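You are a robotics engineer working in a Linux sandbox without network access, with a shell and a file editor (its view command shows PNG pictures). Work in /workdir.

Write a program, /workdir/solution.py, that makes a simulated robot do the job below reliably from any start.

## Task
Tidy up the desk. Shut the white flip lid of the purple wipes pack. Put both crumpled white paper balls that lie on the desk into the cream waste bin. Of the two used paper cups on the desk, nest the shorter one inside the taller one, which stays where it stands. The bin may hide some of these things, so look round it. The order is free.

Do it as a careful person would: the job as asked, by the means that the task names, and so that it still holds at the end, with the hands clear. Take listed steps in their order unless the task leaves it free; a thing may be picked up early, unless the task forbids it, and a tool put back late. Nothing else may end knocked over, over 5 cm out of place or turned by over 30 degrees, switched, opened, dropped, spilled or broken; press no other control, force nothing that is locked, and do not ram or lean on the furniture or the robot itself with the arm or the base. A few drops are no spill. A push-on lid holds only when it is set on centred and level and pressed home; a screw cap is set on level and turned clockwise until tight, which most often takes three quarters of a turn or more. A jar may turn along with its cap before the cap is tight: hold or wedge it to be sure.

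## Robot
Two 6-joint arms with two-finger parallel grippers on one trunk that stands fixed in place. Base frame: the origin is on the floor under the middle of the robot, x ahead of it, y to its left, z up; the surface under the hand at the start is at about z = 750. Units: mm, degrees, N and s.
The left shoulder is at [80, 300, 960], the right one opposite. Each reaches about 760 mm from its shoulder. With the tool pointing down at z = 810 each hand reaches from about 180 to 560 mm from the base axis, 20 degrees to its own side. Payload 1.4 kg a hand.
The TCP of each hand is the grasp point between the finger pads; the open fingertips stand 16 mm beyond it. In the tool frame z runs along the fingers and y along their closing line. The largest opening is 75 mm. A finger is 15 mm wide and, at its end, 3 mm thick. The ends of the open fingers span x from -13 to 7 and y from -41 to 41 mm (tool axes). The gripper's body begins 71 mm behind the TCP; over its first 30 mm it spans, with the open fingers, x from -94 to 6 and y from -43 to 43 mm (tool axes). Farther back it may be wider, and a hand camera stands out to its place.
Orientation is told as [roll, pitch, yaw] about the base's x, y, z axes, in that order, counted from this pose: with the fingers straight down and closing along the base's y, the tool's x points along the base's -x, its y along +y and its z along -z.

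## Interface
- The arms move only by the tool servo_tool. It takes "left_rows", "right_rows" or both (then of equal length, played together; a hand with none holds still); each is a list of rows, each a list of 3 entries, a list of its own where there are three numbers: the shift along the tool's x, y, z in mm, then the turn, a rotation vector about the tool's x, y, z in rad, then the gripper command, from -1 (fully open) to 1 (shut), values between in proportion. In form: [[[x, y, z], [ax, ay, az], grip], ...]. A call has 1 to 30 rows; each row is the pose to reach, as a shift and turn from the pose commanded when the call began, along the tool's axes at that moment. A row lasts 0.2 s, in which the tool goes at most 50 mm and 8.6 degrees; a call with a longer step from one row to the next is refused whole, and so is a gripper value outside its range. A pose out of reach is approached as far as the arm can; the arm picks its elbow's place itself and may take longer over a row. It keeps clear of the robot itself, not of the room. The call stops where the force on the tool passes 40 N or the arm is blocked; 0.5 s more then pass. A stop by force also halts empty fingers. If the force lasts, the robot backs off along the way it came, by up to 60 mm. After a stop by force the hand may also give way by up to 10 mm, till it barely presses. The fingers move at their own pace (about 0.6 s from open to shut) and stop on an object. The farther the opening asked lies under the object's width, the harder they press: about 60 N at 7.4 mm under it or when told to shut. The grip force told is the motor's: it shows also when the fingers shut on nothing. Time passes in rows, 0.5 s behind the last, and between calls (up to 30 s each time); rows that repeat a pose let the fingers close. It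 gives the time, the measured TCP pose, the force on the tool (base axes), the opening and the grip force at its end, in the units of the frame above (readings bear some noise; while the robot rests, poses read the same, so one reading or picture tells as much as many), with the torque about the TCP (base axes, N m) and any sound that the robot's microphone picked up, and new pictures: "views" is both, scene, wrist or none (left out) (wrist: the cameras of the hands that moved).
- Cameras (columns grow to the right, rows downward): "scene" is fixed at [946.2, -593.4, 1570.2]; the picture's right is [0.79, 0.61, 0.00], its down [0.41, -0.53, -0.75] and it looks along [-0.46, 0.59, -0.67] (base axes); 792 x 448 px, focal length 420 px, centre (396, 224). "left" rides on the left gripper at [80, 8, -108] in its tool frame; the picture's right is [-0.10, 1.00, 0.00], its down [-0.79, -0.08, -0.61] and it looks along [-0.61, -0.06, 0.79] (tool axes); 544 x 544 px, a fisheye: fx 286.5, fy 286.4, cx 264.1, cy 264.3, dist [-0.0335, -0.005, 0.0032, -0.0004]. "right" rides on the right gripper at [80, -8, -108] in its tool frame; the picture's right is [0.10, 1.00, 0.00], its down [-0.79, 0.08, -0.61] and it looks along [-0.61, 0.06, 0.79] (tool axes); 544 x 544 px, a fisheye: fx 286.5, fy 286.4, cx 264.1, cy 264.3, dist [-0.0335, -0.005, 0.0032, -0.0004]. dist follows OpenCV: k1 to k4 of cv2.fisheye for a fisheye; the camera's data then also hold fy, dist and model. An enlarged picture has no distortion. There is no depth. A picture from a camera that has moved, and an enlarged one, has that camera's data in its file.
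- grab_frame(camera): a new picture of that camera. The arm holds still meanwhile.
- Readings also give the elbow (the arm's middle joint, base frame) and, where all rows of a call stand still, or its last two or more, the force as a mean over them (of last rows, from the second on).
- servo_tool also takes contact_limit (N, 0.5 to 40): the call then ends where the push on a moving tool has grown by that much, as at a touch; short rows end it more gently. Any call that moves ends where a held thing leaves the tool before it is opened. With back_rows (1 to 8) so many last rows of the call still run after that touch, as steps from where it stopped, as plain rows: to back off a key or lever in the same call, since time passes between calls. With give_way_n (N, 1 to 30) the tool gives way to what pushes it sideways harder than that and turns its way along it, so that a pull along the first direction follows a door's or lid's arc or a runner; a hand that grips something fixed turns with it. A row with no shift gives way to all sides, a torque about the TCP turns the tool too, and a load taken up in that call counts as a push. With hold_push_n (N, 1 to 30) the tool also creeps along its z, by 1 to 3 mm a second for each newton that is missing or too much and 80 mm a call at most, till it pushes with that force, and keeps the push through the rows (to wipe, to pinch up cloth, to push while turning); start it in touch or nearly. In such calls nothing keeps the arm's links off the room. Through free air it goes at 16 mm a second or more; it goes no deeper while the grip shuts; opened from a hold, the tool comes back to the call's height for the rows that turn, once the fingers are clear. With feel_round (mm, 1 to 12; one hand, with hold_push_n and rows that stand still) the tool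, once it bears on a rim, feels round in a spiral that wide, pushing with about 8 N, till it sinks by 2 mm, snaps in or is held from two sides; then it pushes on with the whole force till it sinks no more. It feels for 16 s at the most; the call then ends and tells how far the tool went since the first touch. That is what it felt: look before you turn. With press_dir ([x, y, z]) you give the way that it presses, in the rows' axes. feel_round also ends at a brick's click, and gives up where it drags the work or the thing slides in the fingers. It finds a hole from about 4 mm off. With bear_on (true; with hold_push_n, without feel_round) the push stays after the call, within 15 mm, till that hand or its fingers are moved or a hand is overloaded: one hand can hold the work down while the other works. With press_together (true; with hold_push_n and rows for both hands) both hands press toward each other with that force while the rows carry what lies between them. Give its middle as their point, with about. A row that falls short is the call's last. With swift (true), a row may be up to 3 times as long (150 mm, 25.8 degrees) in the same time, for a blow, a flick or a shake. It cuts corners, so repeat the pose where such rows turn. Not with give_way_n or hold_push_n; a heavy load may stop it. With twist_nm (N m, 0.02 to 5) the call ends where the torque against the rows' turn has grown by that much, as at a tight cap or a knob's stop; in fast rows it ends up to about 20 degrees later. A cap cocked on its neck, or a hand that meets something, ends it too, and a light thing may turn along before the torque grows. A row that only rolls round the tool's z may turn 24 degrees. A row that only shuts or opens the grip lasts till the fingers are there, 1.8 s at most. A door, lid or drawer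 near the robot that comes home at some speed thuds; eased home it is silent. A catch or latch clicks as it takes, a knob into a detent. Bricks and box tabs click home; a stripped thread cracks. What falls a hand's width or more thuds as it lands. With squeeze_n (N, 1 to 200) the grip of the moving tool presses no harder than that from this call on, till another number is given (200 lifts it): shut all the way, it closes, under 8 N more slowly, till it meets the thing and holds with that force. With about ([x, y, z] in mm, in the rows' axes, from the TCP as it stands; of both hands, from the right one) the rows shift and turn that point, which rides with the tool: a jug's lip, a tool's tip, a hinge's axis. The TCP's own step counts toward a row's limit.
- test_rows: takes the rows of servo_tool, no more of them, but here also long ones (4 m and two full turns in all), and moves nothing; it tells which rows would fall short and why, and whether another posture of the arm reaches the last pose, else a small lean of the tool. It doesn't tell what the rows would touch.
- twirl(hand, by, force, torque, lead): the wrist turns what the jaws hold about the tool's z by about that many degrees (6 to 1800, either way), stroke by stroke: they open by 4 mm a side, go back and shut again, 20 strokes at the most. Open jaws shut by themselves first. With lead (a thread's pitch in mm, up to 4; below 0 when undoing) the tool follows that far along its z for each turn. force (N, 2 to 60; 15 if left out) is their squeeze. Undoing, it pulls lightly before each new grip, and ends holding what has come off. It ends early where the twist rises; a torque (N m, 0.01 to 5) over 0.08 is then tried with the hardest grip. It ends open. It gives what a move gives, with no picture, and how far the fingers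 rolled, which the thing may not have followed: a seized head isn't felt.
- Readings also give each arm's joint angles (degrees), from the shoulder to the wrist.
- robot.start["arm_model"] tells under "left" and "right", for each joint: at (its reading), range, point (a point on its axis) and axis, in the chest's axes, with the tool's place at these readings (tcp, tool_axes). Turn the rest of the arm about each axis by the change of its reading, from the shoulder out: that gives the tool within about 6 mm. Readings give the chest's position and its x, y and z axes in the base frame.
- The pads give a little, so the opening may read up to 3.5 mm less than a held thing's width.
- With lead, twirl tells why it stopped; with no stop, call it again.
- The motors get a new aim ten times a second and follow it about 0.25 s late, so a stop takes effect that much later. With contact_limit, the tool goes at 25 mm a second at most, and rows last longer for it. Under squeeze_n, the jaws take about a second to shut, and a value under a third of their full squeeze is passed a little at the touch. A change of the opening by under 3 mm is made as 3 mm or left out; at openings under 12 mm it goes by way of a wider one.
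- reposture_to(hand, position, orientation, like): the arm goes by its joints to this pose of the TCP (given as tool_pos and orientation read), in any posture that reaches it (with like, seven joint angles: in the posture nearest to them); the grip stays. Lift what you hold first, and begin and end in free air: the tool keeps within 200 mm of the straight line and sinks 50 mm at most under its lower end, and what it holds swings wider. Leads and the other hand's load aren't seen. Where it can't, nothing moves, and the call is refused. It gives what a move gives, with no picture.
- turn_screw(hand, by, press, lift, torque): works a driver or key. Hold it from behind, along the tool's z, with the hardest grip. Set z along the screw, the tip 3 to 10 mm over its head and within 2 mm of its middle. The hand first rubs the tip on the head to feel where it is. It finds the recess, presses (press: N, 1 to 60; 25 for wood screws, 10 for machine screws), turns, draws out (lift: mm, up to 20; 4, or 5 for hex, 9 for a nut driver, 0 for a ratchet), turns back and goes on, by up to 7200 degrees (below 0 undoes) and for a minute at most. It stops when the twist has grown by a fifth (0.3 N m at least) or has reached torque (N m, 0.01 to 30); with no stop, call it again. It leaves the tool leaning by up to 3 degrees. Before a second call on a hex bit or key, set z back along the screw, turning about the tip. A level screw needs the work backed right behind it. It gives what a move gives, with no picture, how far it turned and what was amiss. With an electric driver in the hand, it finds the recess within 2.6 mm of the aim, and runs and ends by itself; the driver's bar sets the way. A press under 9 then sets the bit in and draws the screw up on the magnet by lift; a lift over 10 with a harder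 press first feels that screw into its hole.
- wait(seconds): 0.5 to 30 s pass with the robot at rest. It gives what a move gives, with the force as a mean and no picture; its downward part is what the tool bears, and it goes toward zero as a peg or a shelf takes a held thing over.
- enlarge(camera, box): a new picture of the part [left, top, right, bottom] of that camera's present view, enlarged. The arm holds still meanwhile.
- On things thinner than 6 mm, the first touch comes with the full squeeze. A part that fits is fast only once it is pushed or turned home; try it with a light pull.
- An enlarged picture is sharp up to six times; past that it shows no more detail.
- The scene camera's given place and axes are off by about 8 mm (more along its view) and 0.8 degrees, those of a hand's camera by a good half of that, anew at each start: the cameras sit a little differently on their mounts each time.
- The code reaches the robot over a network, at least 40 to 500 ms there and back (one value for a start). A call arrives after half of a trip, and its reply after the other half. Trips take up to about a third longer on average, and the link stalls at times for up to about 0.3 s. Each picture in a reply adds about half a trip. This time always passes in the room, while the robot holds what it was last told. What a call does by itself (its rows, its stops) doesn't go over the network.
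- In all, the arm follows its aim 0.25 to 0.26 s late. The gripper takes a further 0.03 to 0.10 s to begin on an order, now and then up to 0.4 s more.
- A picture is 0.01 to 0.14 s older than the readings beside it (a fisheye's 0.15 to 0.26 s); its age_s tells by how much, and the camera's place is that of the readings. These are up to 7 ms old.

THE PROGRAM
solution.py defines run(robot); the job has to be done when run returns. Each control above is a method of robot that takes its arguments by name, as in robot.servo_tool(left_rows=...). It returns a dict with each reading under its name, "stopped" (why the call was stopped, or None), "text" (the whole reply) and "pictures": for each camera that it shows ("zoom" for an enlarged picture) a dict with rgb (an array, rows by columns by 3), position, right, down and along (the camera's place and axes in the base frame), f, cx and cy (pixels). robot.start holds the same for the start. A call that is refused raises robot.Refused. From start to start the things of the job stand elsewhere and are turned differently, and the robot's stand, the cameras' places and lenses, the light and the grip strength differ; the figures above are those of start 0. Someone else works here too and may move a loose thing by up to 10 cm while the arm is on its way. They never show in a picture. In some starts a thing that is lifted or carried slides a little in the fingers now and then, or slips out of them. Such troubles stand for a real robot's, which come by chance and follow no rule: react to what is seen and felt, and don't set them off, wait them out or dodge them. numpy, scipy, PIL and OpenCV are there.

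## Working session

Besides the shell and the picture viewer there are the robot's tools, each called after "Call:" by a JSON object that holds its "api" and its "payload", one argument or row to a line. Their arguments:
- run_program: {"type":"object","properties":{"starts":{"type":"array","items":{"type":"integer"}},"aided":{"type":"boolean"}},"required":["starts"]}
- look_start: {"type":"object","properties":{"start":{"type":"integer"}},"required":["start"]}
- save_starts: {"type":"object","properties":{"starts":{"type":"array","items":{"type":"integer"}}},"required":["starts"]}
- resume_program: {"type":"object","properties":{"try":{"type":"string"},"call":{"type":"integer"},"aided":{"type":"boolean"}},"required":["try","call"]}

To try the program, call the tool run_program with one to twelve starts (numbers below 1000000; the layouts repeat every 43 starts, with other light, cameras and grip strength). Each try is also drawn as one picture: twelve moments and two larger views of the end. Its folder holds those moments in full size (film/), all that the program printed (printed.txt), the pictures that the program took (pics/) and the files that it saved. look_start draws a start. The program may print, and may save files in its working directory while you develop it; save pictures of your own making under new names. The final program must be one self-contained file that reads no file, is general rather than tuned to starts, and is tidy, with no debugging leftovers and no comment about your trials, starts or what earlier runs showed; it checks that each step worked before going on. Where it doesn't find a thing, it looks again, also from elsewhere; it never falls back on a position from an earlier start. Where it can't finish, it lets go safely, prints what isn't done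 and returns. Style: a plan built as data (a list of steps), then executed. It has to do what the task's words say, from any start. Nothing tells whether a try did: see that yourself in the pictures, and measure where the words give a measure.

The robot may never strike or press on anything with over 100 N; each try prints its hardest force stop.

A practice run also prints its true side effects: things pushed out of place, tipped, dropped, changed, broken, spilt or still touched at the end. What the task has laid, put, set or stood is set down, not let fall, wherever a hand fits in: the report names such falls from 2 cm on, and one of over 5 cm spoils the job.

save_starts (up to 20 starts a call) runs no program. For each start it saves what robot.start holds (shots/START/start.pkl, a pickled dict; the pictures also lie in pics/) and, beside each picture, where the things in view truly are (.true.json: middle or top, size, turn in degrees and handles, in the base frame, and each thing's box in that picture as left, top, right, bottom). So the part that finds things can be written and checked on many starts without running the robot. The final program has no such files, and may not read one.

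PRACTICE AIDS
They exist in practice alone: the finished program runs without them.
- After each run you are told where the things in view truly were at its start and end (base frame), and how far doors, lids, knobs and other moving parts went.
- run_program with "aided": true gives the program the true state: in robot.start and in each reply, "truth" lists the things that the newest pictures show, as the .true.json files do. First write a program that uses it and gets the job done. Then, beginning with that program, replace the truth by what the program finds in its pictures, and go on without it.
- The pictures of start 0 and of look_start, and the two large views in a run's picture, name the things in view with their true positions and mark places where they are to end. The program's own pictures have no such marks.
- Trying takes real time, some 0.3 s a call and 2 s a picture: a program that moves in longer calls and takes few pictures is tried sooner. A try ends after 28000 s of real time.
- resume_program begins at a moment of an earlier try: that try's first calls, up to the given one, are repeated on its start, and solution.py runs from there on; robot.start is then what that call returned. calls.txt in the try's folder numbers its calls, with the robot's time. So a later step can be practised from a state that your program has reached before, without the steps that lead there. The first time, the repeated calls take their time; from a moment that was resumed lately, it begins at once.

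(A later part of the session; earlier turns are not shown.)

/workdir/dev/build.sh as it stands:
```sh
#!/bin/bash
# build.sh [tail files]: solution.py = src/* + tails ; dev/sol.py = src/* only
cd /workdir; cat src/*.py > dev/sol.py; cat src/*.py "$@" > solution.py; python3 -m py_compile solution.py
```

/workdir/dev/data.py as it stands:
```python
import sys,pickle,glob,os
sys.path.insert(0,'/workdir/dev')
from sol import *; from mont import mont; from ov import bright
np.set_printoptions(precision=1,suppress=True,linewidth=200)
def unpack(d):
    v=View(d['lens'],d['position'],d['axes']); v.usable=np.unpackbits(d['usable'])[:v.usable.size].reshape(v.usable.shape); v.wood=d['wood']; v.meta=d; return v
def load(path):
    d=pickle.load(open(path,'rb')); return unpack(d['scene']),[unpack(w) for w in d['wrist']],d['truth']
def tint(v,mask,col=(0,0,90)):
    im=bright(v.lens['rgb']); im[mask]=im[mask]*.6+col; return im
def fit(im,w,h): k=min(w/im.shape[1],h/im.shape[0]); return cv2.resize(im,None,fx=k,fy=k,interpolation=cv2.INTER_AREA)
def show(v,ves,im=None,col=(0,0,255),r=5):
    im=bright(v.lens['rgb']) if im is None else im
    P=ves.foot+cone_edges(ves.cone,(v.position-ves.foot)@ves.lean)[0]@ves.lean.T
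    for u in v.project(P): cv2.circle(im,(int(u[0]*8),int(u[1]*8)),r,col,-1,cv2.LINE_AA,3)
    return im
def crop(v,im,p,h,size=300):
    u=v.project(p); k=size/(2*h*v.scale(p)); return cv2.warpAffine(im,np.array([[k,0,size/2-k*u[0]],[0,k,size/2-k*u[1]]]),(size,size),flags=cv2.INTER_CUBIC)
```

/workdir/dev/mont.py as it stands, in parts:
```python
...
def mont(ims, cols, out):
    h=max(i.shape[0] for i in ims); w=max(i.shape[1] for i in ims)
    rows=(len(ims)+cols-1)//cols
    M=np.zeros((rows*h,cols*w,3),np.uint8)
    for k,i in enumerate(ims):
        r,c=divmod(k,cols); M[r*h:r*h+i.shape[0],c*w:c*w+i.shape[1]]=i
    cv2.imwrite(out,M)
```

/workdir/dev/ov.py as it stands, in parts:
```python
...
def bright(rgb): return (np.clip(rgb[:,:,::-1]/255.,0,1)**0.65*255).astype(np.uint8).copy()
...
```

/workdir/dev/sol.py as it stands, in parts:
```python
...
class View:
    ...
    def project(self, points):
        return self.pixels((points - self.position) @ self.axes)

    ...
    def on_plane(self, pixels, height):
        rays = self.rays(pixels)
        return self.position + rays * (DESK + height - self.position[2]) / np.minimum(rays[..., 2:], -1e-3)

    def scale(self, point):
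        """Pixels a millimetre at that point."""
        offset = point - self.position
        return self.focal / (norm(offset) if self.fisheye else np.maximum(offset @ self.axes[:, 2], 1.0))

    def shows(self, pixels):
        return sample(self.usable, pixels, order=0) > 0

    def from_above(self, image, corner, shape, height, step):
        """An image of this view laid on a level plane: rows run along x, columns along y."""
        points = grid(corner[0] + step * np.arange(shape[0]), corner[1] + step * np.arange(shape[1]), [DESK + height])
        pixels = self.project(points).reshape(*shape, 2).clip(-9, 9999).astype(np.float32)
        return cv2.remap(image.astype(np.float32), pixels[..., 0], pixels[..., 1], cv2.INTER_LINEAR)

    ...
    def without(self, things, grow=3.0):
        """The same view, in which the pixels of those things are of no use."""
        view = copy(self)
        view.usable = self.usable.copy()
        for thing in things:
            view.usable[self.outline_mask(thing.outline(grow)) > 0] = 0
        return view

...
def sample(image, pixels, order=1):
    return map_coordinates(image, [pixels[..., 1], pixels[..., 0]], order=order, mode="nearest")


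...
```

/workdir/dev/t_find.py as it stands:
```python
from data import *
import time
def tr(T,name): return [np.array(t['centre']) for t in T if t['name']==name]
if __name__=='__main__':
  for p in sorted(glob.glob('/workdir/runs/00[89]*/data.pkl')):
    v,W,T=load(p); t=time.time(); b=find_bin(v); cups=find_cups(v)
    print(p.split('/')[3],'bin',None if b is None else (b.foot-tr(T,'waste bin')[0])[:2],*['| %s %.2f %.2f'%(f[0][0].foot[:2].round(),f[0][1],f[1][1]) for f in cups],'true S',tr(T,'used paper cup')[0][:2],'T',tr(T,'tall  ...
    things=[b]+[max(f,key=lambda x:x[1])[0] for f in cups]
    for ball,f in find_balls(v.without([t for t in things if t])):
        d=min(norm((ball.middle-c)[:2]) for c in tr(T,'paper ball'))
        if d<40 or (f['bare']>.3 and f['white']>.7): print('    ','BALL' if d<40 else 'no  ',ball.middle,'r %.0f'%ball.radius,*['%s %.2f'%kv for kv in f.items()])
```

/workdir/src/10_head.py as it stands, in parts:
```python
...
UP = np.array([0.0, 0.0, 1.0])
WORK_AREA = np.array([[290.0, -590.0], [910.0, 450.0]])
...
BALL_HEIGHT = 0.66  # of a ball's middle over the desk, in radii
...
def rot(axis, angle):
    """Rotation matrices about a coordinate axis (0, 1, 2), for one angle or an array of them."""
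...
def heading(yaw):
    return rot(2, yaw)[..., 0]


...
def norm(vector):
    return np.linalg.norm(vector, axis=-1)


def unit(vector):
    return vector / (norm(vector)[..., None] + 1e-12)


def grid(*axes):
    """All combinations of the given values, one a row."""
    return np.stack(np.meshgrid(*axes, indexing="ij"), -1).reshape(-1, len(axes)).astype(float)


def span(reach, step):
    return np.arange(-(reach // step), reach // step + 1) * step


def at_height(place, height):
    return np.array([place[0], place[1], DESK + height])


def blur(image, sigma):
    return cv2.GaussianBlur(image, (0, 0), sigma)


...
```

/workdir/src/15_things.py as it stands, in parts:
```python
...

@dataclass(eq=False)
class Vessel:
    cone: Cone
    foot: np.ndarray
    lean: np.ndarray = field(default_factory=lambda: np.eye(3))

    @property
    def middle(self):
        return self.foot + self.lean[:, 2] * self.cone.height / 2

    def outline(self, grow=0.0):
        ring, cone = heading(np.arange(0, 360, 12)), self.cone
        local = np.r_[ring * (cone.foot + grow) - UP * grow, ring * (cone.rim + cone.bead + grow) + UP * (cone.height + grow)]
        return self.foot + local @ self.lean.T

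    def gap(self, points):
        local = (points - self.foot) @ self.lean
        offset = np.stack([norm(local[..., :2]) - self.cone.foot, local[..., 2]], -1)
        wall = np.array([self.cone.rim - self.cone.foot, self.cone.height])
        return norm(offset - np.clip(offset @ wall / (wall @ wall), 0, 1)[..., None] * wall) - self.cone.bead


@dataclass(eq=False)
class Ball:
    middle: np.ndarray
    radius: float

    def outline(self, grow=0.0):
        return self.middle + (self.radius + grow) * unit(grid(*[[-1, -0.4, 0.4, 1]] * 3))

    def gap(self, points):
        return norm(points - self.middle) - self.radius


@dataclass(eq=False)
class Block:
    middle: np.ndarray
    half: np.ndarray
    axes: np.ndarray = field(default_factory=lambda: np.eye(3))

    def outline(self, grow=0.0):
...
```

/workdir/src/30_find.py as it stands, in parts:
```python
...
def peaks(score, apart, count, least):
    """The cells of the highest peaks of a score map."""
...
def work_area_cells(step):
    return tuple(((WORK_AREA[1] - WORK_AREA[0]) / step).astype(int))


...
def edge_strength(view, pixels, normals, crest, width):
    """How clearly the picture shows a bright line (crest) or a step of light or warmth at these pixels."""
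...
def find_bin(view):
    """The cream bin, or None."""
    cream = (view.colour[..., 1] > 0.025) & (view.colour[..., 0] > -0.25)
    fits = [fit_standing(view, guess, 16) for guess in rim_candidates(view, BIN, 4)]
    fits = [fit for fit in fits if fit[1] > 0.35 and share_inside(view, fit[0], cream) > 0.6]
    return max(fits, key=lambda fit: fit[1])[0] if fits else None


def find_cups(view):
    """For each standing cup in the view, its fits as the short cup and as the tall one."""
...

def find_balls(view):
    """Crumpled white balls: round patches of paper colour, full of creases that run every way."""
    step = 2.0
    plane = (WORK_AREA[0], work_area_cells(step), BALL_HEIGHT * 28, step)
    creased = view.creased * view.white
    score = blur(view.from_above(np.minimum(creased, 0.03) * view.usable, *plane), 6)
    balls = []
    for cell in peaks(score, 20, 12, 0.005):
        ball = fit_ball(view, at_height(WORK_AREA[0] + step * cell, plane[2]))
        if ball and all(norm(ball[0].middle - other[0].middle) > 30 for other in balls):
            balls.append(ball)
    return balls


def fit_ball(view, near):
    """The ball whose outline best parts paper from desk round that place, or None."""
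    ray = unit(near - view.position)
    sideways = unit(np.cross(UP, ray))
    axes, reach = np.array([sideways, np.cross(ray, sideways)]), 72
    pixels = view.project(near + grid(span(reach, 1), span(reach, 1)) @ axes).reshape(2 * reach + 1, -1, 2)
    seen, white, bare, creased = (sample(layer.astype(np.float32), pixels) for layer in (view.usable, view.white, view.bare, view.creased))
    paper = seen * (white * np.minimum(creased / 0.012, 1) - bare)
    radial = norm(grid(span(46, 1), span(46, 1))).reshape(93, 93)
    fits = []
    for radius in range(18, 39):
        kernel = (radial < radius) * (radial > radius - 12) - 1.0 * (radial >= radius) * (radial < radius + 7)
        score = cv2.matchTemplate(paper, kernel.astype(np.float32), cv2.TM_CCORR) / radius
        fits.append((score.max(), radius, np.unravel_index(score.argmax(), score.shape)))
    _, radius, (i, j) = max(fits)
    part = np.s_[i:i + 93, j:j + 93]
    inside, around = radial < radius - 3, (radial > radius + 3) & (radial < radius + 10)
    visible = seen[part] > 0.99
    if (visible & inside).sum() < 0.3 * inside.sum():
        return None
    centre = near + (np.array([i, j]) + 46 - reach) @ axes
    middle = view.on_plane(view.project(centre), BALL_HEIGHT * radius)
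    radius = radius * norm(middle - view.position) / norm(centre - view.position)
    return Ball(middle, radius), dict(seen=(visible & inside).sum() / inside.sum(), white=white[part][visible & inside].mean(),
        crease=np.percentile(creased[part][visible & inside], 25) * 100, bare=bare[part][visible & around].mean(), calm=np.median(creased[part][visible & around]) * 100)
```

View /workdir/dev/a.png

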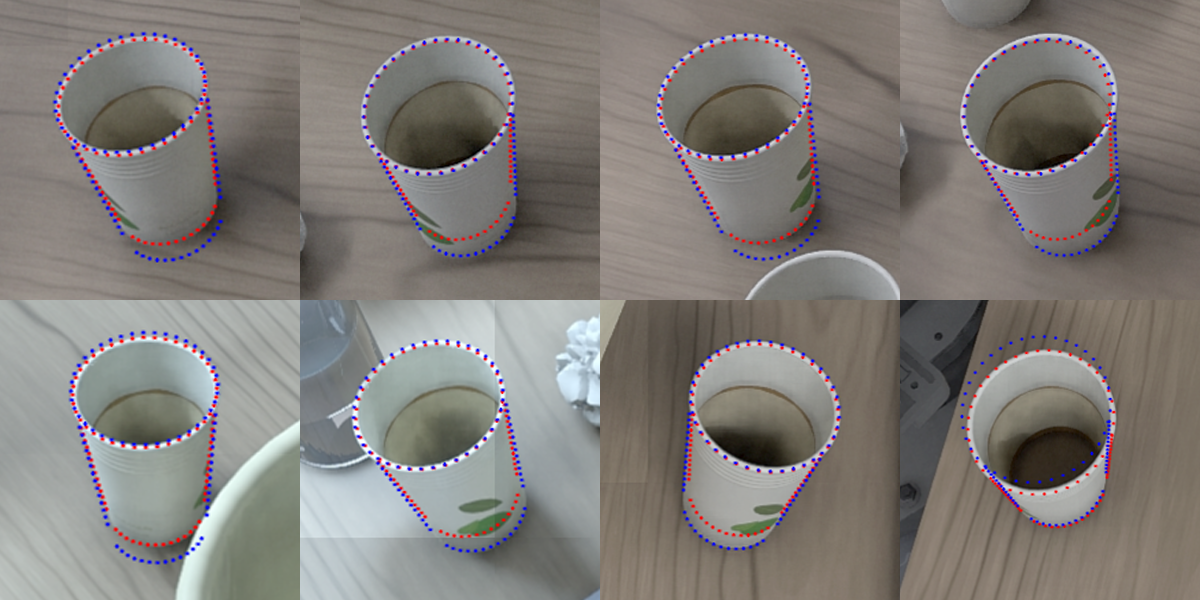

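```bash
cd /workdir; python - <<'E'
s=open('/workdir/src/15_things.py').read()
a=s.index('@dataclass(eq=False)\nclass Block')
s=s[:a]+'''@dataclass(eq=False)
class Pack:
    """The wipes pack.  Its own x runs along it and its y toward the side of the lid's hinge."""
    foot: np.ndarray
    yaw: float
    lid_open: bool = True

    HALF = np.array([100.0, 50.0, 34.0])
    HINGE, LID_LENGTH, LID_WIDTH, LID_SWING = np.array([0.0, 29.0, 65.0]), 63.0, 90.0, 100.0

    def place(self, local):
        return self.foot + np.asarray(local, float) @ rot(2, self.yaw).T

    @property
    def middle(self):
        return self.foot + UP * self.HALF[2]

    def skin(self):
        """Points on the rounded body."""
        ring = heading(np.arange(0, 360, 5.0)) * [1, 1.7, 0]
        ring /= (ring ** 6).sum(1, keepdims=True) ** (1 / 6)
        levels = [(90, 44, 3), (99, 50, 28), (92, 48, 45), (82, 42, 59), (50, 22, 61)]
        return self.place(np.concatenate([ring * [length, width, 0] + UP * height for length, width, height in levels]))

    def lid(self, along, out):
        """Points on the open lid, by their shares of its half width and of its length."""
        return self.place(self.HINGE + grid(along, out, [0]) * [self.LID_WIDTH / 2, -self.LID_LENGTH, 0] @ rot(0, -self.LID_SWING).T)

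    def outline(self, grow=0.0):
        points = np.r_[self.skin(), self.lid([-1, 1], [1])] if self.lid_open else self.skin()
        return points + grow * unit(points - self.middle)

    def gap(self, points):
        local = (points - self.foot) @ rot(2, self.yaw)
        boxes = [(UP * self.HALF[2], self.HALF), ([0, 35, 96], [self.LID_WIDTH / 2, 10, 34])][:1 + self.lid_open]
        beyond = np.array([np.abs(local - middle) - half for middle, half in boxes])
        return (norm(np.maximum(beyond, 0)) + np.minimum(beyond.max(-1), 0)).min(0)


'''
open('/workdir/src/15_things.py','w').write(s)
s=open('/workdir/src/30_find.py').read()
a=s.index('def find_balls')
s=s[:a]+'''def find_balls(view):
    """Crumpled white balls: round patches of paper colour, full of creases that run every way."""
    step, height = 2.0, 20.0
    creases = np.minimum(view.creased, 0.03) * view.white * view.usable
    score = blur(view.from_above(creases, WORK_AREA[0], work_area_cells(step), height, step), 6)
    balls = []
    for cell in peaks(score, 20, 14, 0.005):
        ball = fit_ball(view, at_height(WORK_AREA[0] + step * cell, height))
        if ball and all(norm(ball.middle - other.middle) > 30 for other in balls):
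            balls.append(ball)
    return balls


def fit_ball(view, near):
    """The ball whose outline best parts paper from desk round that place, or None if it is no paper ball."""
    ray, reach, half = unit(near - view.position), 72, 48
    sideways = unit(np.cross(UP, ray))
    axes = np.array([sideways, np.cross(ray, sideways)])
    pixels = view.project(near + grid(span(reach, 1), span(reach, 1)) @ axes).reshape(2 * reach + 1, -1, 2)
    seen, white, bare, creased = (sample(layer.astype(np.float32), pixels)
                                  for layer in (view.usable, view.white, view.bare, view.creased))
    paper = seen * (white * np.minimum(creased / 0.012, 1) - bare)
    radial = norm(grid(span(half, 1), span(half, 1))).reshape(2 * half + 1, -1)
    fits = []
    for radius in range(20, 39):
        kernel = 1.0 * (radial < radius) * (radial > radius - 12) - (radial >= radius) * (radial < radius + 7)
        score = cv2.matchTemplate(paper, kernel.astype(np.float32), cv2.TM_CCORR) / radius
        fits.append((score.max(), radius, np.unravel_index(score.argmax(), score.shape)))
    _, radius, (i, j) = max(fits)
    part = np.s_[i:i + len(radial), j:j + len(radial)]
    inside = (radial < radius - 3) & (seen[part] > 0.99)
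    around = (radial > radius + 3) & (radial < radius + 10) & (seen[part] > 0.99)
    if inside.sum() < 0.4 * (radial < radius - 3).sum() or around.sum() < 400:
        return None
    centre = near + (np.array([i, j]) + half - reach) @ axes
    middle = view.on_plane(view.project(centre), BALL_HEIGHT * radius)
    ball = Ball(middle, radius * norm(middle - view.position) / norm(centre - view.position))
    ball.notes = dict(white=white[part][inside].mean(), crease=np.percentile(creased[part][inside], 25) * 100, bare=bare[part][around].mean(), scale=view.scale(middle))
    return ball


def find_pack(views):
    """The purple pack with its lid, or None.  Its body must cover purple and white, and no bare desk."""
    step = 4.0
    purple = sum(view.from_above(view.purple & view.usable, WORK_AREA[0], work_area_cells(step), 35, step) for view in views)
    found = peaks(blur(purple, 9), 25, 1, 0.04)
    if not found:
        return None
    likeness = [blur((view.usable * (0.7 * view.purple + 0.5 * view.white - 0.2 - 1.5 * view.bare)).astype(np.float32), 1.0)
                for view in views]
    pack = Pack(at_height(WORK_AREA[0] + step * found[0], 0), 0.0)
    for reach, stride, turns in ((110, 11, span(84, 14)), (12, 3, span(12, 3)), (3, 1, span(2, 1))):
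        shifts, fits = grid(span(reach, stride), span(reach, stride), [0]), []
        for yaw in pack.yaw + turns:
            points = Pack(pack.foot, yaw).skin() + shifts[:, None]
            score = sum(sample(like, view.project(points), order=0).mean(1) for view, like in zip(views, likeness))
            fits.append((score.max(), Pack(pack.foot + shifts[score.argmax()], yaw)))
        score, pack = max(fits, key=lambda fit: fit[0])
    sides = [Pack(pack.foot, pack.yaw + half_turn) for half_turn in (0, 180)]
    missing = [[lid_missing(view, side) for view in views] for side in sides]
    pack.notes = (score, np.round(missing, 2))
    return pack


def lid_missing(view, pack):
    """The share of the open lid in whose place the view shows something that is not white."""
    pixels = view.project(pack.lid(span(0.7, 0.1), np.arange(0.3, 0.9, 0.08)))
    return (view.shows(pixels) & ~sample(view.white, pixels, order=0)).mean()


'''
open('/workdir/src/30_find.py','w').write(s)
E
bash dev/build.sh; cat > dev/t4.py <<'E'
from t_find import *
np.set_printoptions(precision=2)
ims=[]
for p in sorted(glob.glob('/workdir/runs/00[89]*/data.pkl')):
    v,W,T=load(p); b=find_bin(v); t=time.time()
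    L=[w.without([b]) for w in W if w.meta['side']=='left']; V=[v.without([b])]+L
    k=find_pack(V[:1]); k2=find_pack(V); c=tr(T,'wet wipes pack')[0]
    print(p.split('/')[3],(k.foot-c)[:2].round(),k.yaw,round(k.notes[0],2),'all',(k2.foot-c)[:2].round(),k2.yaw,round(k2.notes[0],2),*k2.notes[1],round(time.time()-t,1))
    if p.split('/')[3][9:] in('9','15','27','13'):
        for w in (v,L[-2],L[-1]):
            im=bright(w.lens['rgb'])
            for u in w.project(np.r_[k2.skin()[::2]]): cv2.circle(im,(int(u[0]),int(u[1])),1,(0,0,255),-1)
            for u in w.project(k2.lid([-1,0,1],[0,.5,1])): cv2.circle(im,(int(u[0]),int(u[1])),2,(255,0,0),-1)
            ims.append(crop(w,im,k2.middle+UP*20,140,320))
mont(ims,6,'/workdir/dev/a.png')
E
python dev/t4.py
```

```text
008_start0 [11.  5.] -14.0 0.45 all [11. -6.] 1.0 1.83 [0. 0. 0. 0. 0. 0.] [0. 0. 0. 0. 0. 0.] 1.1
008_start13 [  9. -10.] -1.0 0.43 all [  8. -12.] 1.0 1.02 [0.   0.   0.   0.   0.03 0.18] [0.   0.   0.   0.05 0.25 0.  ] 1.1
009_start1 [ 0. -5.] -1.0 0.51 all [ 0. -7.] 1.0 1.47 [0. 0. 0. 0. 0. 0.] [0. 0. 0. 0. 0. 0.] 1.1
009_start10 [ 7. -1.] 1.0 0.37 all [12. -4.] -1.0 1.94 [0.   0.   0.   0.   0.   0.23] [0.   0.   0.   0.   0.   0.02] 1.1
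009_start15 [ 3. -4.] -1.0 0.45 all [ 3. -4.] -1.0 1.94 [0. 0. 0. 0. 0. 0.] [0.19 0.   0.   0.   0.   0.08] 1.1
009_start18 [ 19. -13.] 0.0 0.51 all [ 20. -15.] -1.0 1.6 [0.   0.   0.   0.   0.01 0.  ] [0.   0.   0.   0.   0.   0.01] 1.1
009_start22 [-4. -4.] -2.0 0.46 all [-5. -6.] 0.0 1.31 [0. 0. 0. 0. 0. 0.] [0.3  0.   0.   0.   0.01 0.02] 1.1
009_start27 [-21. -15.] 0.0 0.31 all [-13. -17.] 2.0 1.4 [0. 0. 0. 0. 0. 0.] [0.   0.   0.   0.   0.   0.03] 1.0
009_start29 [19. -7.] -1.0 0.51 all [ 19. -10.] -1.0 1.66 [0. 0. 0. 0. 0. 0.] [0.   0.   0.   0.   0.   0.02] 1.0
009_start9 [8. 2.] -1.0 0.52 all [8. 2.] -2.0 1.92 [0. 0. 0. 0. 0. 0.] [0.   0.   0.   0.   0.   0.06] 1.0
```

View /workdir/dev/a.png

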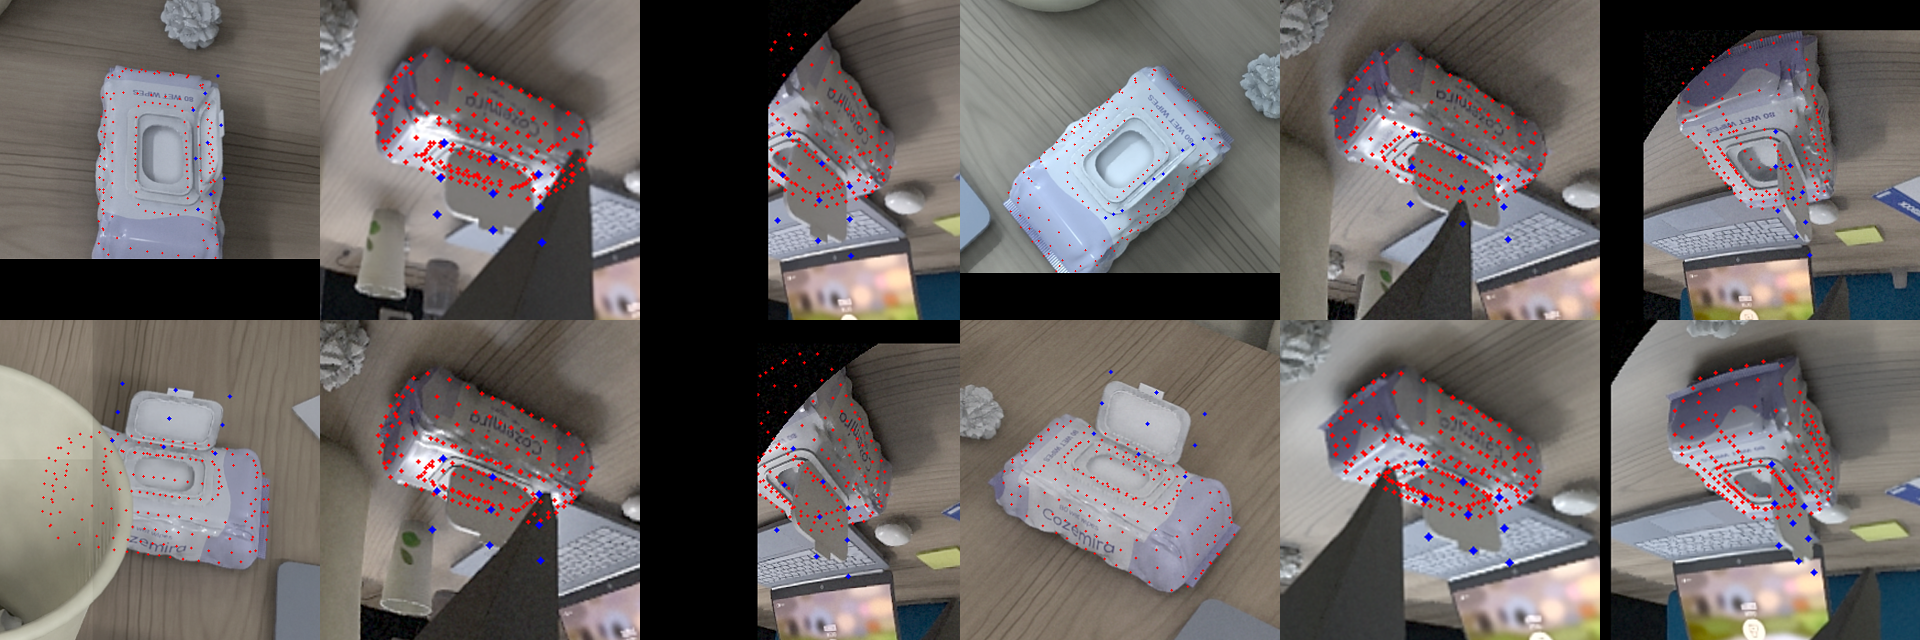

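```bash
cd /workdir; python - <<'E'
s=open('/workdir/src/15_things.py').read()
s=s.replace("63.0, 90.0, 100.0","56.0, 78.0, 100.0")
s=s.replace("self.lid([-1, 1], [1])]","self.lid([-1.1, 1.1], [1.15])]").replace("[self.LID_WIDTH / 2, 10, 34]","[42, 10, 34]")
open('/workdir/src/15_things.py','w').write(s)
s=open('/workdir/src/30_find.py').read()
a=s.index('    missing = [[lid_missing')
s=s[:a]+'''    evidence = [[lid_evidence(view, side) for view in views] for side in sides]
    pack.notes = (score, np.round(evidence, 2))
    return pack


def lid_evidence(view, pack):
    """How much the view speaks for an open lid on that side: its outline should show, and be filled evenly."""
    out, along = np.linspace(0.25, 0.8, 9), np.r_[-0.7:-0.25:5j, 0.25:0.7:5j]
    points = np.r_[pack.lid([-1, 1], out), pack.lid(along, [1])]
    ahead = np.r_[pack.lid([-1, 1], out + 0.01), pack.lid(along + 0.01, [1])]
    normals = unit(view.project(ahead) - view.project(points))[:, ::-1] * [1, -1]
    shifts = grid(span(4, 0.5), span(4, 0.5))[:, None] * view.scale(points[0])
    pixels = view.project(points) + shifts
    across = edge_strength(view, pixels, normals, np.zeros(len(points), bool), 0)
    lengthwise = edge_strength(view, pixels, normals[:, ::-1] * [1, -1], np.zeros(len(points), bool), 0)
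    outline = (((across - 1.5 * lengthwise) / 0.12).clip(0, 1) - 0.5) * view.shows(pixels)
    face = view.project(pack.lid(span(0.7, 0.1), np.arange(0.3, 0.9, 0.08)))
    return outline.mean(1).max() - (view.shows(face) & ~sample(view.white, face, order=0)).mean()


'''
open('/workdir/src/30_find.py','w').write(s)
E
bash dev/build.sh; python dev/t4.py
```

```text
008_start0 [11.  5.] -14.0 0.45 all [11. -6.] 1.0 1.83 [0.44 0.04 0.17 0.39 0.29 0.42] [-0.23  0.    0.01 -0.07 -0.1  -0.25] 1.2
008_start13 [  9. -10.] -1.0 0.43 all [  8. -12.] 1.0 1.02 [0.46 0.   0.   0.01 0.3  0.29] [-0.36  0.01  0.   -0.18 -0.33 -0.02] 1.1
009_start1 [ 0. -5.] -1.0 0.51 all [ 0. -7.] 1.0 1.47 [0.41 0.   0.   0.   0.17 0.41] [-0.21  0.    0.    0.   -0.05 -0.1 ] 1.1
009_start10 [ 7. -1.] 1.0 0.37 all [12. -4.] -1.0 1.94 [0.23 0.   0.06 0.36 0.17 0.  ] [-0.38  0.   -0.07 -0.33 -0.38 -0.36] 1.1
009_start15 [ 3. -4.] -1.0 0.45 all [ 3. -4.] -1.0 1.94 [0.29 0.07 0.32 0.41 0.45 0.23] [-0.22  0.   -0.01  0.   -0.2  -0.29] 1.2
009_start18 [ 19. -13.] 0.0 0.51 all [ 20. -15.] -1.0 1.6 [0.39 0.   0.   0.32 0.35 0.2 ] [-0.32  0.    0.   -0.09 -0.07 -0.14] 1.1
009_start22 [-4. -4.] -2.0 0.46 all [-5. -6.] 0.0 1.31 [0.22 0.   0.08 0.18 0.16 0.44] [-0.32  0.    0.    0.   -0.08 -0.04] 1.1
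009_start27 [-21. -15.] 0.0 0.31 all [-13. -17.] 2.0 1.4 [0.48 0.   0.22 0.16 0.2  0.22] [-0.16  0.    0.   -0.03 -0.11 -0.06] 1.2
009_start29 [19. -7.] -1.0 0.51 all [ 19. -10.] -1.0 1.66 [0.44 0.   0.13 0.37 0.31 0.4 ] [-0.36  0.    0.   -0.06 -0.14 -0.27] 1.2
009_start9 [8. 2.] -1.0 0.52 all [8. 2.] -2.0 1.92 [0.28 0.   0.12 0.4  0.27 0.15] [-0.15  0.   -0.06 -0.07 -0.   -0.26] 1.2
```

```bash
cd /workdir; python - <<'E'
s=open('/workdir/src/30_find.py').read()
s=s.replace('''    evidence = [[lid_evidence(view, side) for view in views] for side in sides]
    pack.notes = (score, np.round(evidence, 2))
    return pack
''','''    evidence = [sum(lid_evidence(view, side) for view in views) for side in sides]
    pack = sides[np.argmax(evidence)]
    pack.lid_open = max(evidence) > 0.08
    pack.notes = (score, evidence)
    return pack if score > 0.15 else None
''')
open('/workdir/src/30_find.py','w').write(s)
E
bash dev/build.sh; cat > dev/t5.py <<'E'
from t_find import *
for p in sorted(glob.glob('/workdir/runs/00[89]*/data.pkl')):
    v,W,T=load(p); b=find_bin(v); cups=[max(f,key=lambda x:x[1])[0] for f in find_cups(v)]; k=find_pack([v.without([b])])
    things=[b,k]+cups; ref=[x for x in find_balls(v.without(things)) if x.notes['crease']>1.5 and x.notes['bare']>.7]
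    out=[];co=[]
    for w in W:
        if not w.meta['ok']: continue
        for x in find_balls(w.without(things)):
            d=min([(x.middle-r.middle)[:2] for r in ref],key=norm); n=x.notes
            if norm(d)<30 or (n['crease']>1 and n['bare']>.5): out.append('%s(%.0f,%.0f r%.0f w%.1f c%.1f b%.1f s%.1f)'%('' if norm(d)<30 else 'NO%s'%x.middle[:2].round(),*d,x.radius,n['white'],n['crease'],n['bare'],n['scale']))
        for f in find_cups(w):
            c,s=max(f,key=lambda x:x[1]); r=min(cups,key=lambda r:norm(r.foot-c.foot)); d=c.foot-r.foot
            co.append('%s(%.0f,%.0f %.2f)'%('' if r.cone==c.cone and norm(d)<20 else 'BAD',*d[:2],s))
    print(p.split('/')[3][9:],*out); print('   cups',*co)
E
python dev/t5.py
```

```text
0 NO[874. 180.](379,-25 r21 w1.0 c4.4 b0.7 s0.4) NO[815. 321.](319,116 r31 w0.7 c1.2 b0.6 s0.5) (12,2 r21 w1.0 c4.4 b0.8 s0.7) NO[825. 280.](329,74 r21 w0.5 c3.7 b0.7 s0.4) NO[888. 178.](393,-27 r19 w1.0 c2.7 b0.6 s0.4) (13,-11 r33 w1.0 c2.7 b0.2 s0.7) (-8,-14 r24 w1.0 c4.7 b0.6 s0.8) NO[886. 174.](391,-31 r19 w1.0 c2.2 b0.6 s0.5) NO[867. 181.](372,-25 r23 w0.9 c3.2 b0.8 s0.6) (9,2 r30 w0.9 c5.5 b1.0 s0.5) NO[ 832. -170.](105,133 r29 w1.0 c1.7 b0.5 s0.4) (-8,19 r21 w0.8 c4.3 b0.9 s0.4) NO[ 861. -381.](134,-78 r21 w0.4 c2.3 b0.8 s0.4) (6,2 r31 w1.0 c5.1 b0.9 s0.6) (5,3 r31 w1.0 c4.4 b1.0 s0.7) NO[ 858. -398.](131,-95 r21 w0.6 c2.3 b0.7 s0.6) (4,-6 r27 w1.0 c5.4 b0.7 s0.8) NO[ 863. -388.](136,-86 r28 w0.2 c1.1 b0.8 s0.6)
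   cups (1,0 0.95) (1,-0 1.00) (2,2 1.00) (1,1 0.99) (2,3 1.00) (1,2 0.96) (2,3 0.80) (-1,2 0.89) (-0,0 0.75)
13 (5,-3 r28 w1.0 c4.4 b0.6 s0.9) NO[ 747. -237.](72,124 r21 w1.0 c1.4 b0.7 s0.4) (11,-5 r24 w1.0 c5.1 b0.4 s0.7) NO[837. 108.](390,-35 r20 w1.0 c3.4 b1.0 s0.4) NO[768. 258.](321,115 r29 w0.7 c1.1 b0.6 s0.5) NO[ 744. -238.](69,123 r21 w0.9 c4.4 b1.0 s0.3) NO[777. 218.](330,75 r21 w0.5 c4.0 b0.7 s0.5) (2,-15 r27 w1.0 c4.2 b0.4 s0.7) NO[840.  96.](393,-47 r34 w0.9 c3.2 b0.5 s0.4) NO[ 735. -210.](60,152 r24 w1.0 c2.1 b0.7 s0.4) NO[765. 262.](318,119 r28 w0.7 c1.2 b0.6 s0.5) (-0,9 r30 w0.7 c5.4 b1.0 s0.7) NO[ 744. -236.](68,126 r21 w1.0 c2.6 b0.7 s0.4) NO[819. 114.](372,-29 r20 w1.0 c2.2 b0.6 s0.6)
   cups (6,-6 0.72) BAD(21,-48 0.73) (2,-3 0.84)
1 (1,0 r30 w1.0 c3.7 b0.9 s0.9) NO[791. 270.](303,119 r20 w1.0 c2.0 b0.5 s0.5) (-10,-8 r21 w1.0 c5.2 b1.0 s0.7) NO[843. 311.](355,160 r21 w1.0 c3.7 b0.6 s0.4) NO[823. 219.](334,68 r21 w0.6 c3.2 b0.7 s0.4) NO[877. 122.](389,-29 r20 w1.0 c2.8 b0.6 s0.4) (-4,-6 r24 w1.0 c3.8 b0.6 s0.7) NO[ 396. -277.](-318,72 r21 w1.0 c1.6 b1.0 s0.4) (2,-4 r28 w1.0 c4.2 b0.7 s0.7) NO[870. 126.](382,-25 r19 w1.0 c1.7 b0.6 s0.5) NO[ 931. -681.](218,-331 r22 w1.0 c4.7 b0.6 s0.2) NO[ 403. -276.](-311,73 r21 w0.8 c1.4 b1.0 s0.4) NO[868. 125.](380,-26 r20 w1.0 c2.4 b0.7 s0.6) NO[814. 235.](326,84 r22 w0.5 c2.6 b0.6 s0.7) (-1,0 r28 w0.9 c3.3 b1.0 s0.5) NO[ 835. -583.](121,-234 r19 w0.9 c6.3 b1.0 s0.5) (-1,-3 r28 w0.9 c3.9 b1.0 s0.5) (-0,-7 r21 w1.0 c4.9 b0.6 s0.5) (1,3 r32 w1.0 c4.1 b0.9 s0.6) (-12,18 r21 w1.0 c3.6 b1.0 s0.4) (-1,1 r33 w1.0 c3.9 b1.0 s0.8) NO[ 837. -445.](124,-96 r21 w0.8 c2.0 b0.6 s0.7) NO[ 835. -443.](121,-94 r21 w0.7 c1.3 b0.6 s0.6) (7,-13 r26 w1.0 c4.9 b1.0 s0.8)
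   cups (2,0 0.77) (2,-1 0.91) BAD(28,2 0.73) (2,-0 0.96) (1,1 1.00) (1,1 0.99) (1,2 1.00) (2,0 0.84)
10 (-5,-1 r31 w1.0 c3.6 b0.8 s0.9) (-4,-2 r31 w1.0 c3.7 b0.9 s0.7) NO[876. 321.](333,68 r21 w0.5 c2.8 b0.7 s0.4) (3,1 r31 w1.0 c3.9 b0.5 s0.8) NO[931. 226.](388,-27 r21 w1.0 c2.9 b0.8 s0.4) NO[919. 437.](376,183 r20 w0.8 c1.6 b1.0 s0.5) (-1,-3 r34 w1.0 c2.9 b0.4 s0.9) NO[ 772. -323.](-2,-63 r23 w1.0 c4.6 b0.6 s0.3) NO[928. 227.](385,-26 r21 w1.0 c2.2 b0.7 s0.5) (-3,-1 r31 w1.0 c3.3 b0.7 s1.3) NO[901. 424.](358,171 r20 w0.9 c1.0 b0.7 s0.6) NO[875. 332.](332,79 r23 w0.4 c3.3 b0.6 s0.6) (7,-13 r27 w1.0 c3.9 b0.9 s0.5) NO[ 881. -351.](107,-91 r26 w0.4 c1.7 b0.9 s0.4) (-0,-6 r33 w1.0 c3.9 b0.9 s0.6) (1,-3 r33 w1.0 c3.8 b1.0 s0.7) NO[ 903. -364.](129,-105 r21 w0.7 c2.0 b0.8 s0.6) (6,-13 r27 w1.0 c4.5 b0.9 s0.7) NO[ 907. -343.](133,-83 r21 w0.5 c1.4 b0.8 s0.6)
   cups (0,-1 0.83) (1,-3 0.90) BAD(40,24 0.61) (0,0 0.93) BAD(23,23 0.71) (3,-0 0.94)
15 (-3,2 r30 w1.0 c4.0 b1.0 s1.1) NO[546. 290.](104,37 r31 w0.9 c1.2 b0.7 s0.9) NO[629. 289.](187,36 r25 w1.0 c1.2 b0.5 s0.7) (-1,2 r30 w1.0 c4.8 b1.0 s0.8) NO[816. 238.](373,-15 r20 w1.0 c4.4 b0.8 s0.4) NO[553. 303.](110,50 r36 w0.9 c1.3 b0.6 s0.7) (-4,1 r28 w1.0 c4.9 b0.7 s0.9) NO[819. 233.](376,-20 r21 w1.0 c3.0 b0.7 s0.5) NO[808. 431.](365,178 r20 w0.9 c1.5 b0.8 s0.5) (-2,1 r30 w0.9 c5.5 b0.8 s0.9) NO[ 727. -273.](55,-25 r28 w0.8 c3.8 b0.6 s0.3) NO[823. 226.](380,-27 r21 w1.0 c1.9 b0.7 s0.6) (5,2 r34 w1.0 c5.1 b1.0 s0.7) (-4,-2 r28 w0.9 c4.2 b1.0 s0.4) (8,2 r34 w1.0 c5.3 b1.0 s0.5) NO[ 801. -334.](129,-86 r29 w0.5 c1.4 b0.9 s0.5) NO[ 765. -124.](93,124 r25 w1.0 c1.5 b0.8 s0.4) (4,2 r33 w1.0 c4.3 b1.0 s0.6) NO[ 781. -332.](110,-84 r20 w0.6 c2.4 b0.8 s0.6) (1,2 r33 w1.0 c3.9 b1.0 s0.8) NO[782. 329.](340,76 r25 w0.8 c3.0 b0.6 s0.3) NO[741.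 129.](298,-123 r23 w1.0 c1.5 b0.5 s0.4) NO[ 795. -346.](123,-98 r21 w0.9 c1.9 b0.7 s0.7) (-2,0 r33 w1.0 c4.2 b1.0 s0.9)
   cups (2,0 0.88) (1,1 0.89) (4,2 0.91) (1,1 0.99) (2,4 0.90) (0,3 0.95) (2,1 0.84)
18 NO[645. 240.](88,51 r30 w0.9 c1.0 b0.7 s0.8) NO[866. 322.](309,132 r20 w1.0 c1.6 b0.5 s0.4) (12,7 r21 w0.9 c3.3 b0.7 s0.6) (13,5 r30 w1.0 c3.6 b0.3 s0.7) NO[943. 172.](387,-17 r21 w1.0 c3.1 b0.6 s0.4) NO[870. 312.](314,122 r28 w0.7 c1.9 b0.8 s0.5) (-6,-11 r28 w1.0 c2.5 b0.4 s0.8) NO[940. 168.](384,-21 r21 w1.0 c2.6 b0.6 s0.5) NO[885. 276.](329,86 r22 w0.5 c3.8 b0.8 s0.6) (2,2 r29 w1.0 c4.0 b0.5 s1.1) NO[934. 175.](378,-15 r21 w0.9 c3.5 b0.9 s0.5) NO[752. 233.](195,44 r20 w1.0 c1.2 b0.5 s0.8) NO[676. 256.](120,66 r30 w1.0 c1.1 b0.5 s0.9) (-5,19 r21 w1.0 c4.0 b1.0 s0.4) (3,3 r30 w1.0 c4.4 b1.0 s0.5) NO[ 836. -289.](47,22 r19 w1.0 c4.1 b0.6 s0.5) (3,1 r33 w1.0 c3.9 b1.0 s0.7) NO[ 919. -405.](129,-94 r21 w0.5 c2.0 b0.8 s0.6) NO[ 838. -305.](48,6 r20 w1.0 c4.5 b0.8 s0.6) NO[ 916. -396.](127,-84 r21 w0.5 c1.8 b0.9 s0.5)
   cups BAD(36,-158 0.66) (4,-1 0.88) (3,-1 0.90) (4,-2 0.85) (0,-0 0.90) (1,1 0.98) (3,-2 0.88)
22 (-11,-6 r23 w1.0 c4.1 b0.6 s0.9) NO[ 767. -221.](55,137 r22 w1.0 c1.8 b0.6 s0.4) NO[863. 127.](384,-25 r21 w1.0 c3.1 b0.9 s0.4) NO[850. 328.](371,176 r20 w1.0 c1.3 b0.6 s0.4) NO[800. 271.](322,118 r31 w0.7 c1.1 b0.6 s0.5) (-12,-11 r21 w1.0 c3.9 b0.8 s0.7) NO[811. 230.](332,77 r21 w0.5 c3.5 b0.7 s0.4) (-1,-15 r24 w1.0 c4.0 b0.4 s0.7) NO[874. 124.](395,-29 r20 w1.0 c3.0 b0.6 s0.4) NO[800. 271.](322,118 r29 w0.7 c1.2 b0.6 s0.5) (-9,-16 r23 w0.9 c4.6 b0.5 s0.7) NO[867. 124.](389,-29 r20 w1.0 c2.4 b0.5 s0.5) NO[611. -66.](133,-218 r29 w1.0 c1.1 b0.6 s0.5) (7,17 r37 w0.7 c3.0 b0.8 s0.8) NO[855. 341.](377,188 r20 w0.8 c1.4 b0.9 s0.6) NO[869. 126.](390,-27 r20 w1.0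 c2.4 b0.7 s0.6) NO[812. 238.](333,85 r21 w0.4 c2.8 b0.6 s0.7) (2,-7 r28 w0.9 c3.3 b1.0 s0.5) NO[645. 473.](166,320 r21 w0.1 c2.4 b0.5 s0.3) NO[633. 500.](154,347 r32 w0.0 c2.2 b0.7 s0.3) (1,2 r28 w1.0 c3.3 b0.9 s0.5) (12,7 r28 w1.0 c5.0 b1.0 s0.5) NO[ 845. -461.](132,-104 r21 w0.6 c1.3 b0.5 s0.5) (10,18 r26 w1.0 c2.5 b0.9 s0.8)
   cups BAD(-94,400 0.56) BAD(-126,469 0.57) BAD(-127,362 0.55) BAD(124,-151 0.56) (0,-2 0.76) (1,-3 0.85) (-0,1 0.90) (-1,-0 0.95)
27 NO[427. 190.](-233,492 r28 w1.0 c4.6 b0.8 s1.1) NO[625. -36.](-34,266 r20 w1.0 c2.0 b0.9 s0.6) NO[802. 165.](142,467 r21 w1.0 c3.6 b0.8 s0.4) NO[421. 186.](-238,488 r21 w1.0 c5.5 b0.7 s0.8) NO[746. 305.](87,607 r33 w0.6 c1.5 b0.6 s0.5) NO[619. 233.](-41,535 r20 w0.9 c1.2 b0.7 s0.6) NO[756. 263.](96,565 r21 w0.4 c4.1 b0.7 s0.5) NO[427. 181.](-233,483 r23 w1.0 c5.4 b0.5 s0.8) NO[810. 162.](150,464 r20 w1.0 c2.9 b0.6 s0.5) NO[432. 194.](-227,496 r30 w0.9 c6.6 b0.9 s0.8) NO[809. 162.](150,464 r20 w1.0 c2.4 b0.5 s0.6) NO[806. 168.](146,470 r20 w1.0 c2.2 b0.8 s0.6) (-8,-6 r21 w1.0 c4.7 b0.7 s0.7) (-2,-0 r32 w1.0 c4.8 b1.0 s0.6) (3,-2 r32 w1.0 c4.2 b1.0 s0.7) (-1,-1 r33 w1.0 c3.4 b1.0 s0.9) (-3,-0 r33 w1.0 c3.8 b1.0 s1.0)
   cups (-0,-6 0.73) (-2,-9 0.87) (1,-1 1.00) (0,-0 0.87) (0,-0 0.96) (0,0 0.90) (0,-0 0.94)
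29 NO[ 807. -166.](75,138 r24 w1.0 c1.6 b0.5 s0.4) (7,8 r20 w1.0 c3.7 b0.9 s0.7) NO[836. 267.](329,69 r21 w0.5 c3.2 b0.7 s0.4) NO[890. 171.](383,-27 r19 w1.0 c3.3 b0.6 s0.4) (-9,-11 r32 w1.0 c2.1 b0.4 s0.7) NO[ 784. -314.](51,-9 r21 w0.8 c4.5 b0.6 s0.3) NO[825. 312.](317,113 r29 w0.7 c1.8 b0.8 s0.5) (-0,-2 r34 w1.0 c5.6 b0.4 s0.3) NO[889. 169.](382,-29 r19 w1.0 c2.5 b0.6 s0.5) (-8,-9 r23 w1.0 c4.7 b0.5 s0.8) NO[882. 175.](375,-23 r20 w1.0 c2.9 b1.0 s0.6) (27,10 r20 w1.0 c0.8 b0.7 s1.2) (2,-14 r21 w1.0 c4.8 b0.7 s0.6) (11,-8 r29 w1.0 c4.2 b0.9 s0.5) (-3,6 r23 w1.0 c3.7 b1.0 s0.4) (10,-1 r33 w1.0 c3.6 b0.9 s0.6) (4,1 r32 w1.0 c3.7 b0.9 s0.7) (6,-8 r27 w1.0 c4.1 b0.7 s0.8) NO[ 858. -399.](126,-94 r22 w0.2 c1.2 b0.8 s0.6)
   cups BAD(-242,458 0.58) (2,0 0.96) (3,-0 0.96) (1,-1 0.98) (1,1 0.98) (3,-1 0.83) (1,-2 0.78)
9 NO[ 844. -173.](72,128 r21 w1.0 c1.2 b0.7 s0.4) (-0,1 r29 w0.9 c5.1 b0.9 s0.7) NO[876. 336.](335,127 r35 w0.7 c1.2 b0.7 s0.4) (12,-2 r32 w1.0 c4.1 b0.2 s0.7) NO[934. 181.](393,-28 r21 w1.0 c3.5 b0.6 s0.4) NO[875. 302.](334,93 r26 w0.5 c3.5 b0.8 s0.5) NO[ 759. -273.](-14,28 r39 w1.0 c6.0 b0.7 s0.3) (1,-15 r29 w1.0 c3.9 b0.3 s0.8) NO[934. 179.](393,-30 r21 w1.0 c2.4 b0.6 s0.5) (6,3 r27 w1.0 c4.9 b0.6 s1.2) NO[918. 188.](377,-21 r21 w0.9 c3.4 b0.9 s0.5) (21,-13 r24 w1.0 c5.1 b1.0 s0.5) (9,-3 r29 w1.0 c4.9 b0.9 s0.6) (-3,-1 r32 w1.0 c4.4 b0.9 s0.7) NO[ 895. -399.](123,-97 r21 w0.6 c2.1 b0.8 s0.6) (15,-13 r26 w1.0 c5.1 b1.0 s0.7) NO[ 899. -395.](127,-93 r21 w0.4 c1.9 b0.8 s0.6)
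   cups BAD(89,-32 0.66) (4,-1 0.93) (2,-1 0.96) (2,-1 0.70) (2,-0 0.95) (5,-0 0.71) (-1,0 0.99) (-2,-1 0.98) (3,-2 0.84) (4,-2 0.89)
```

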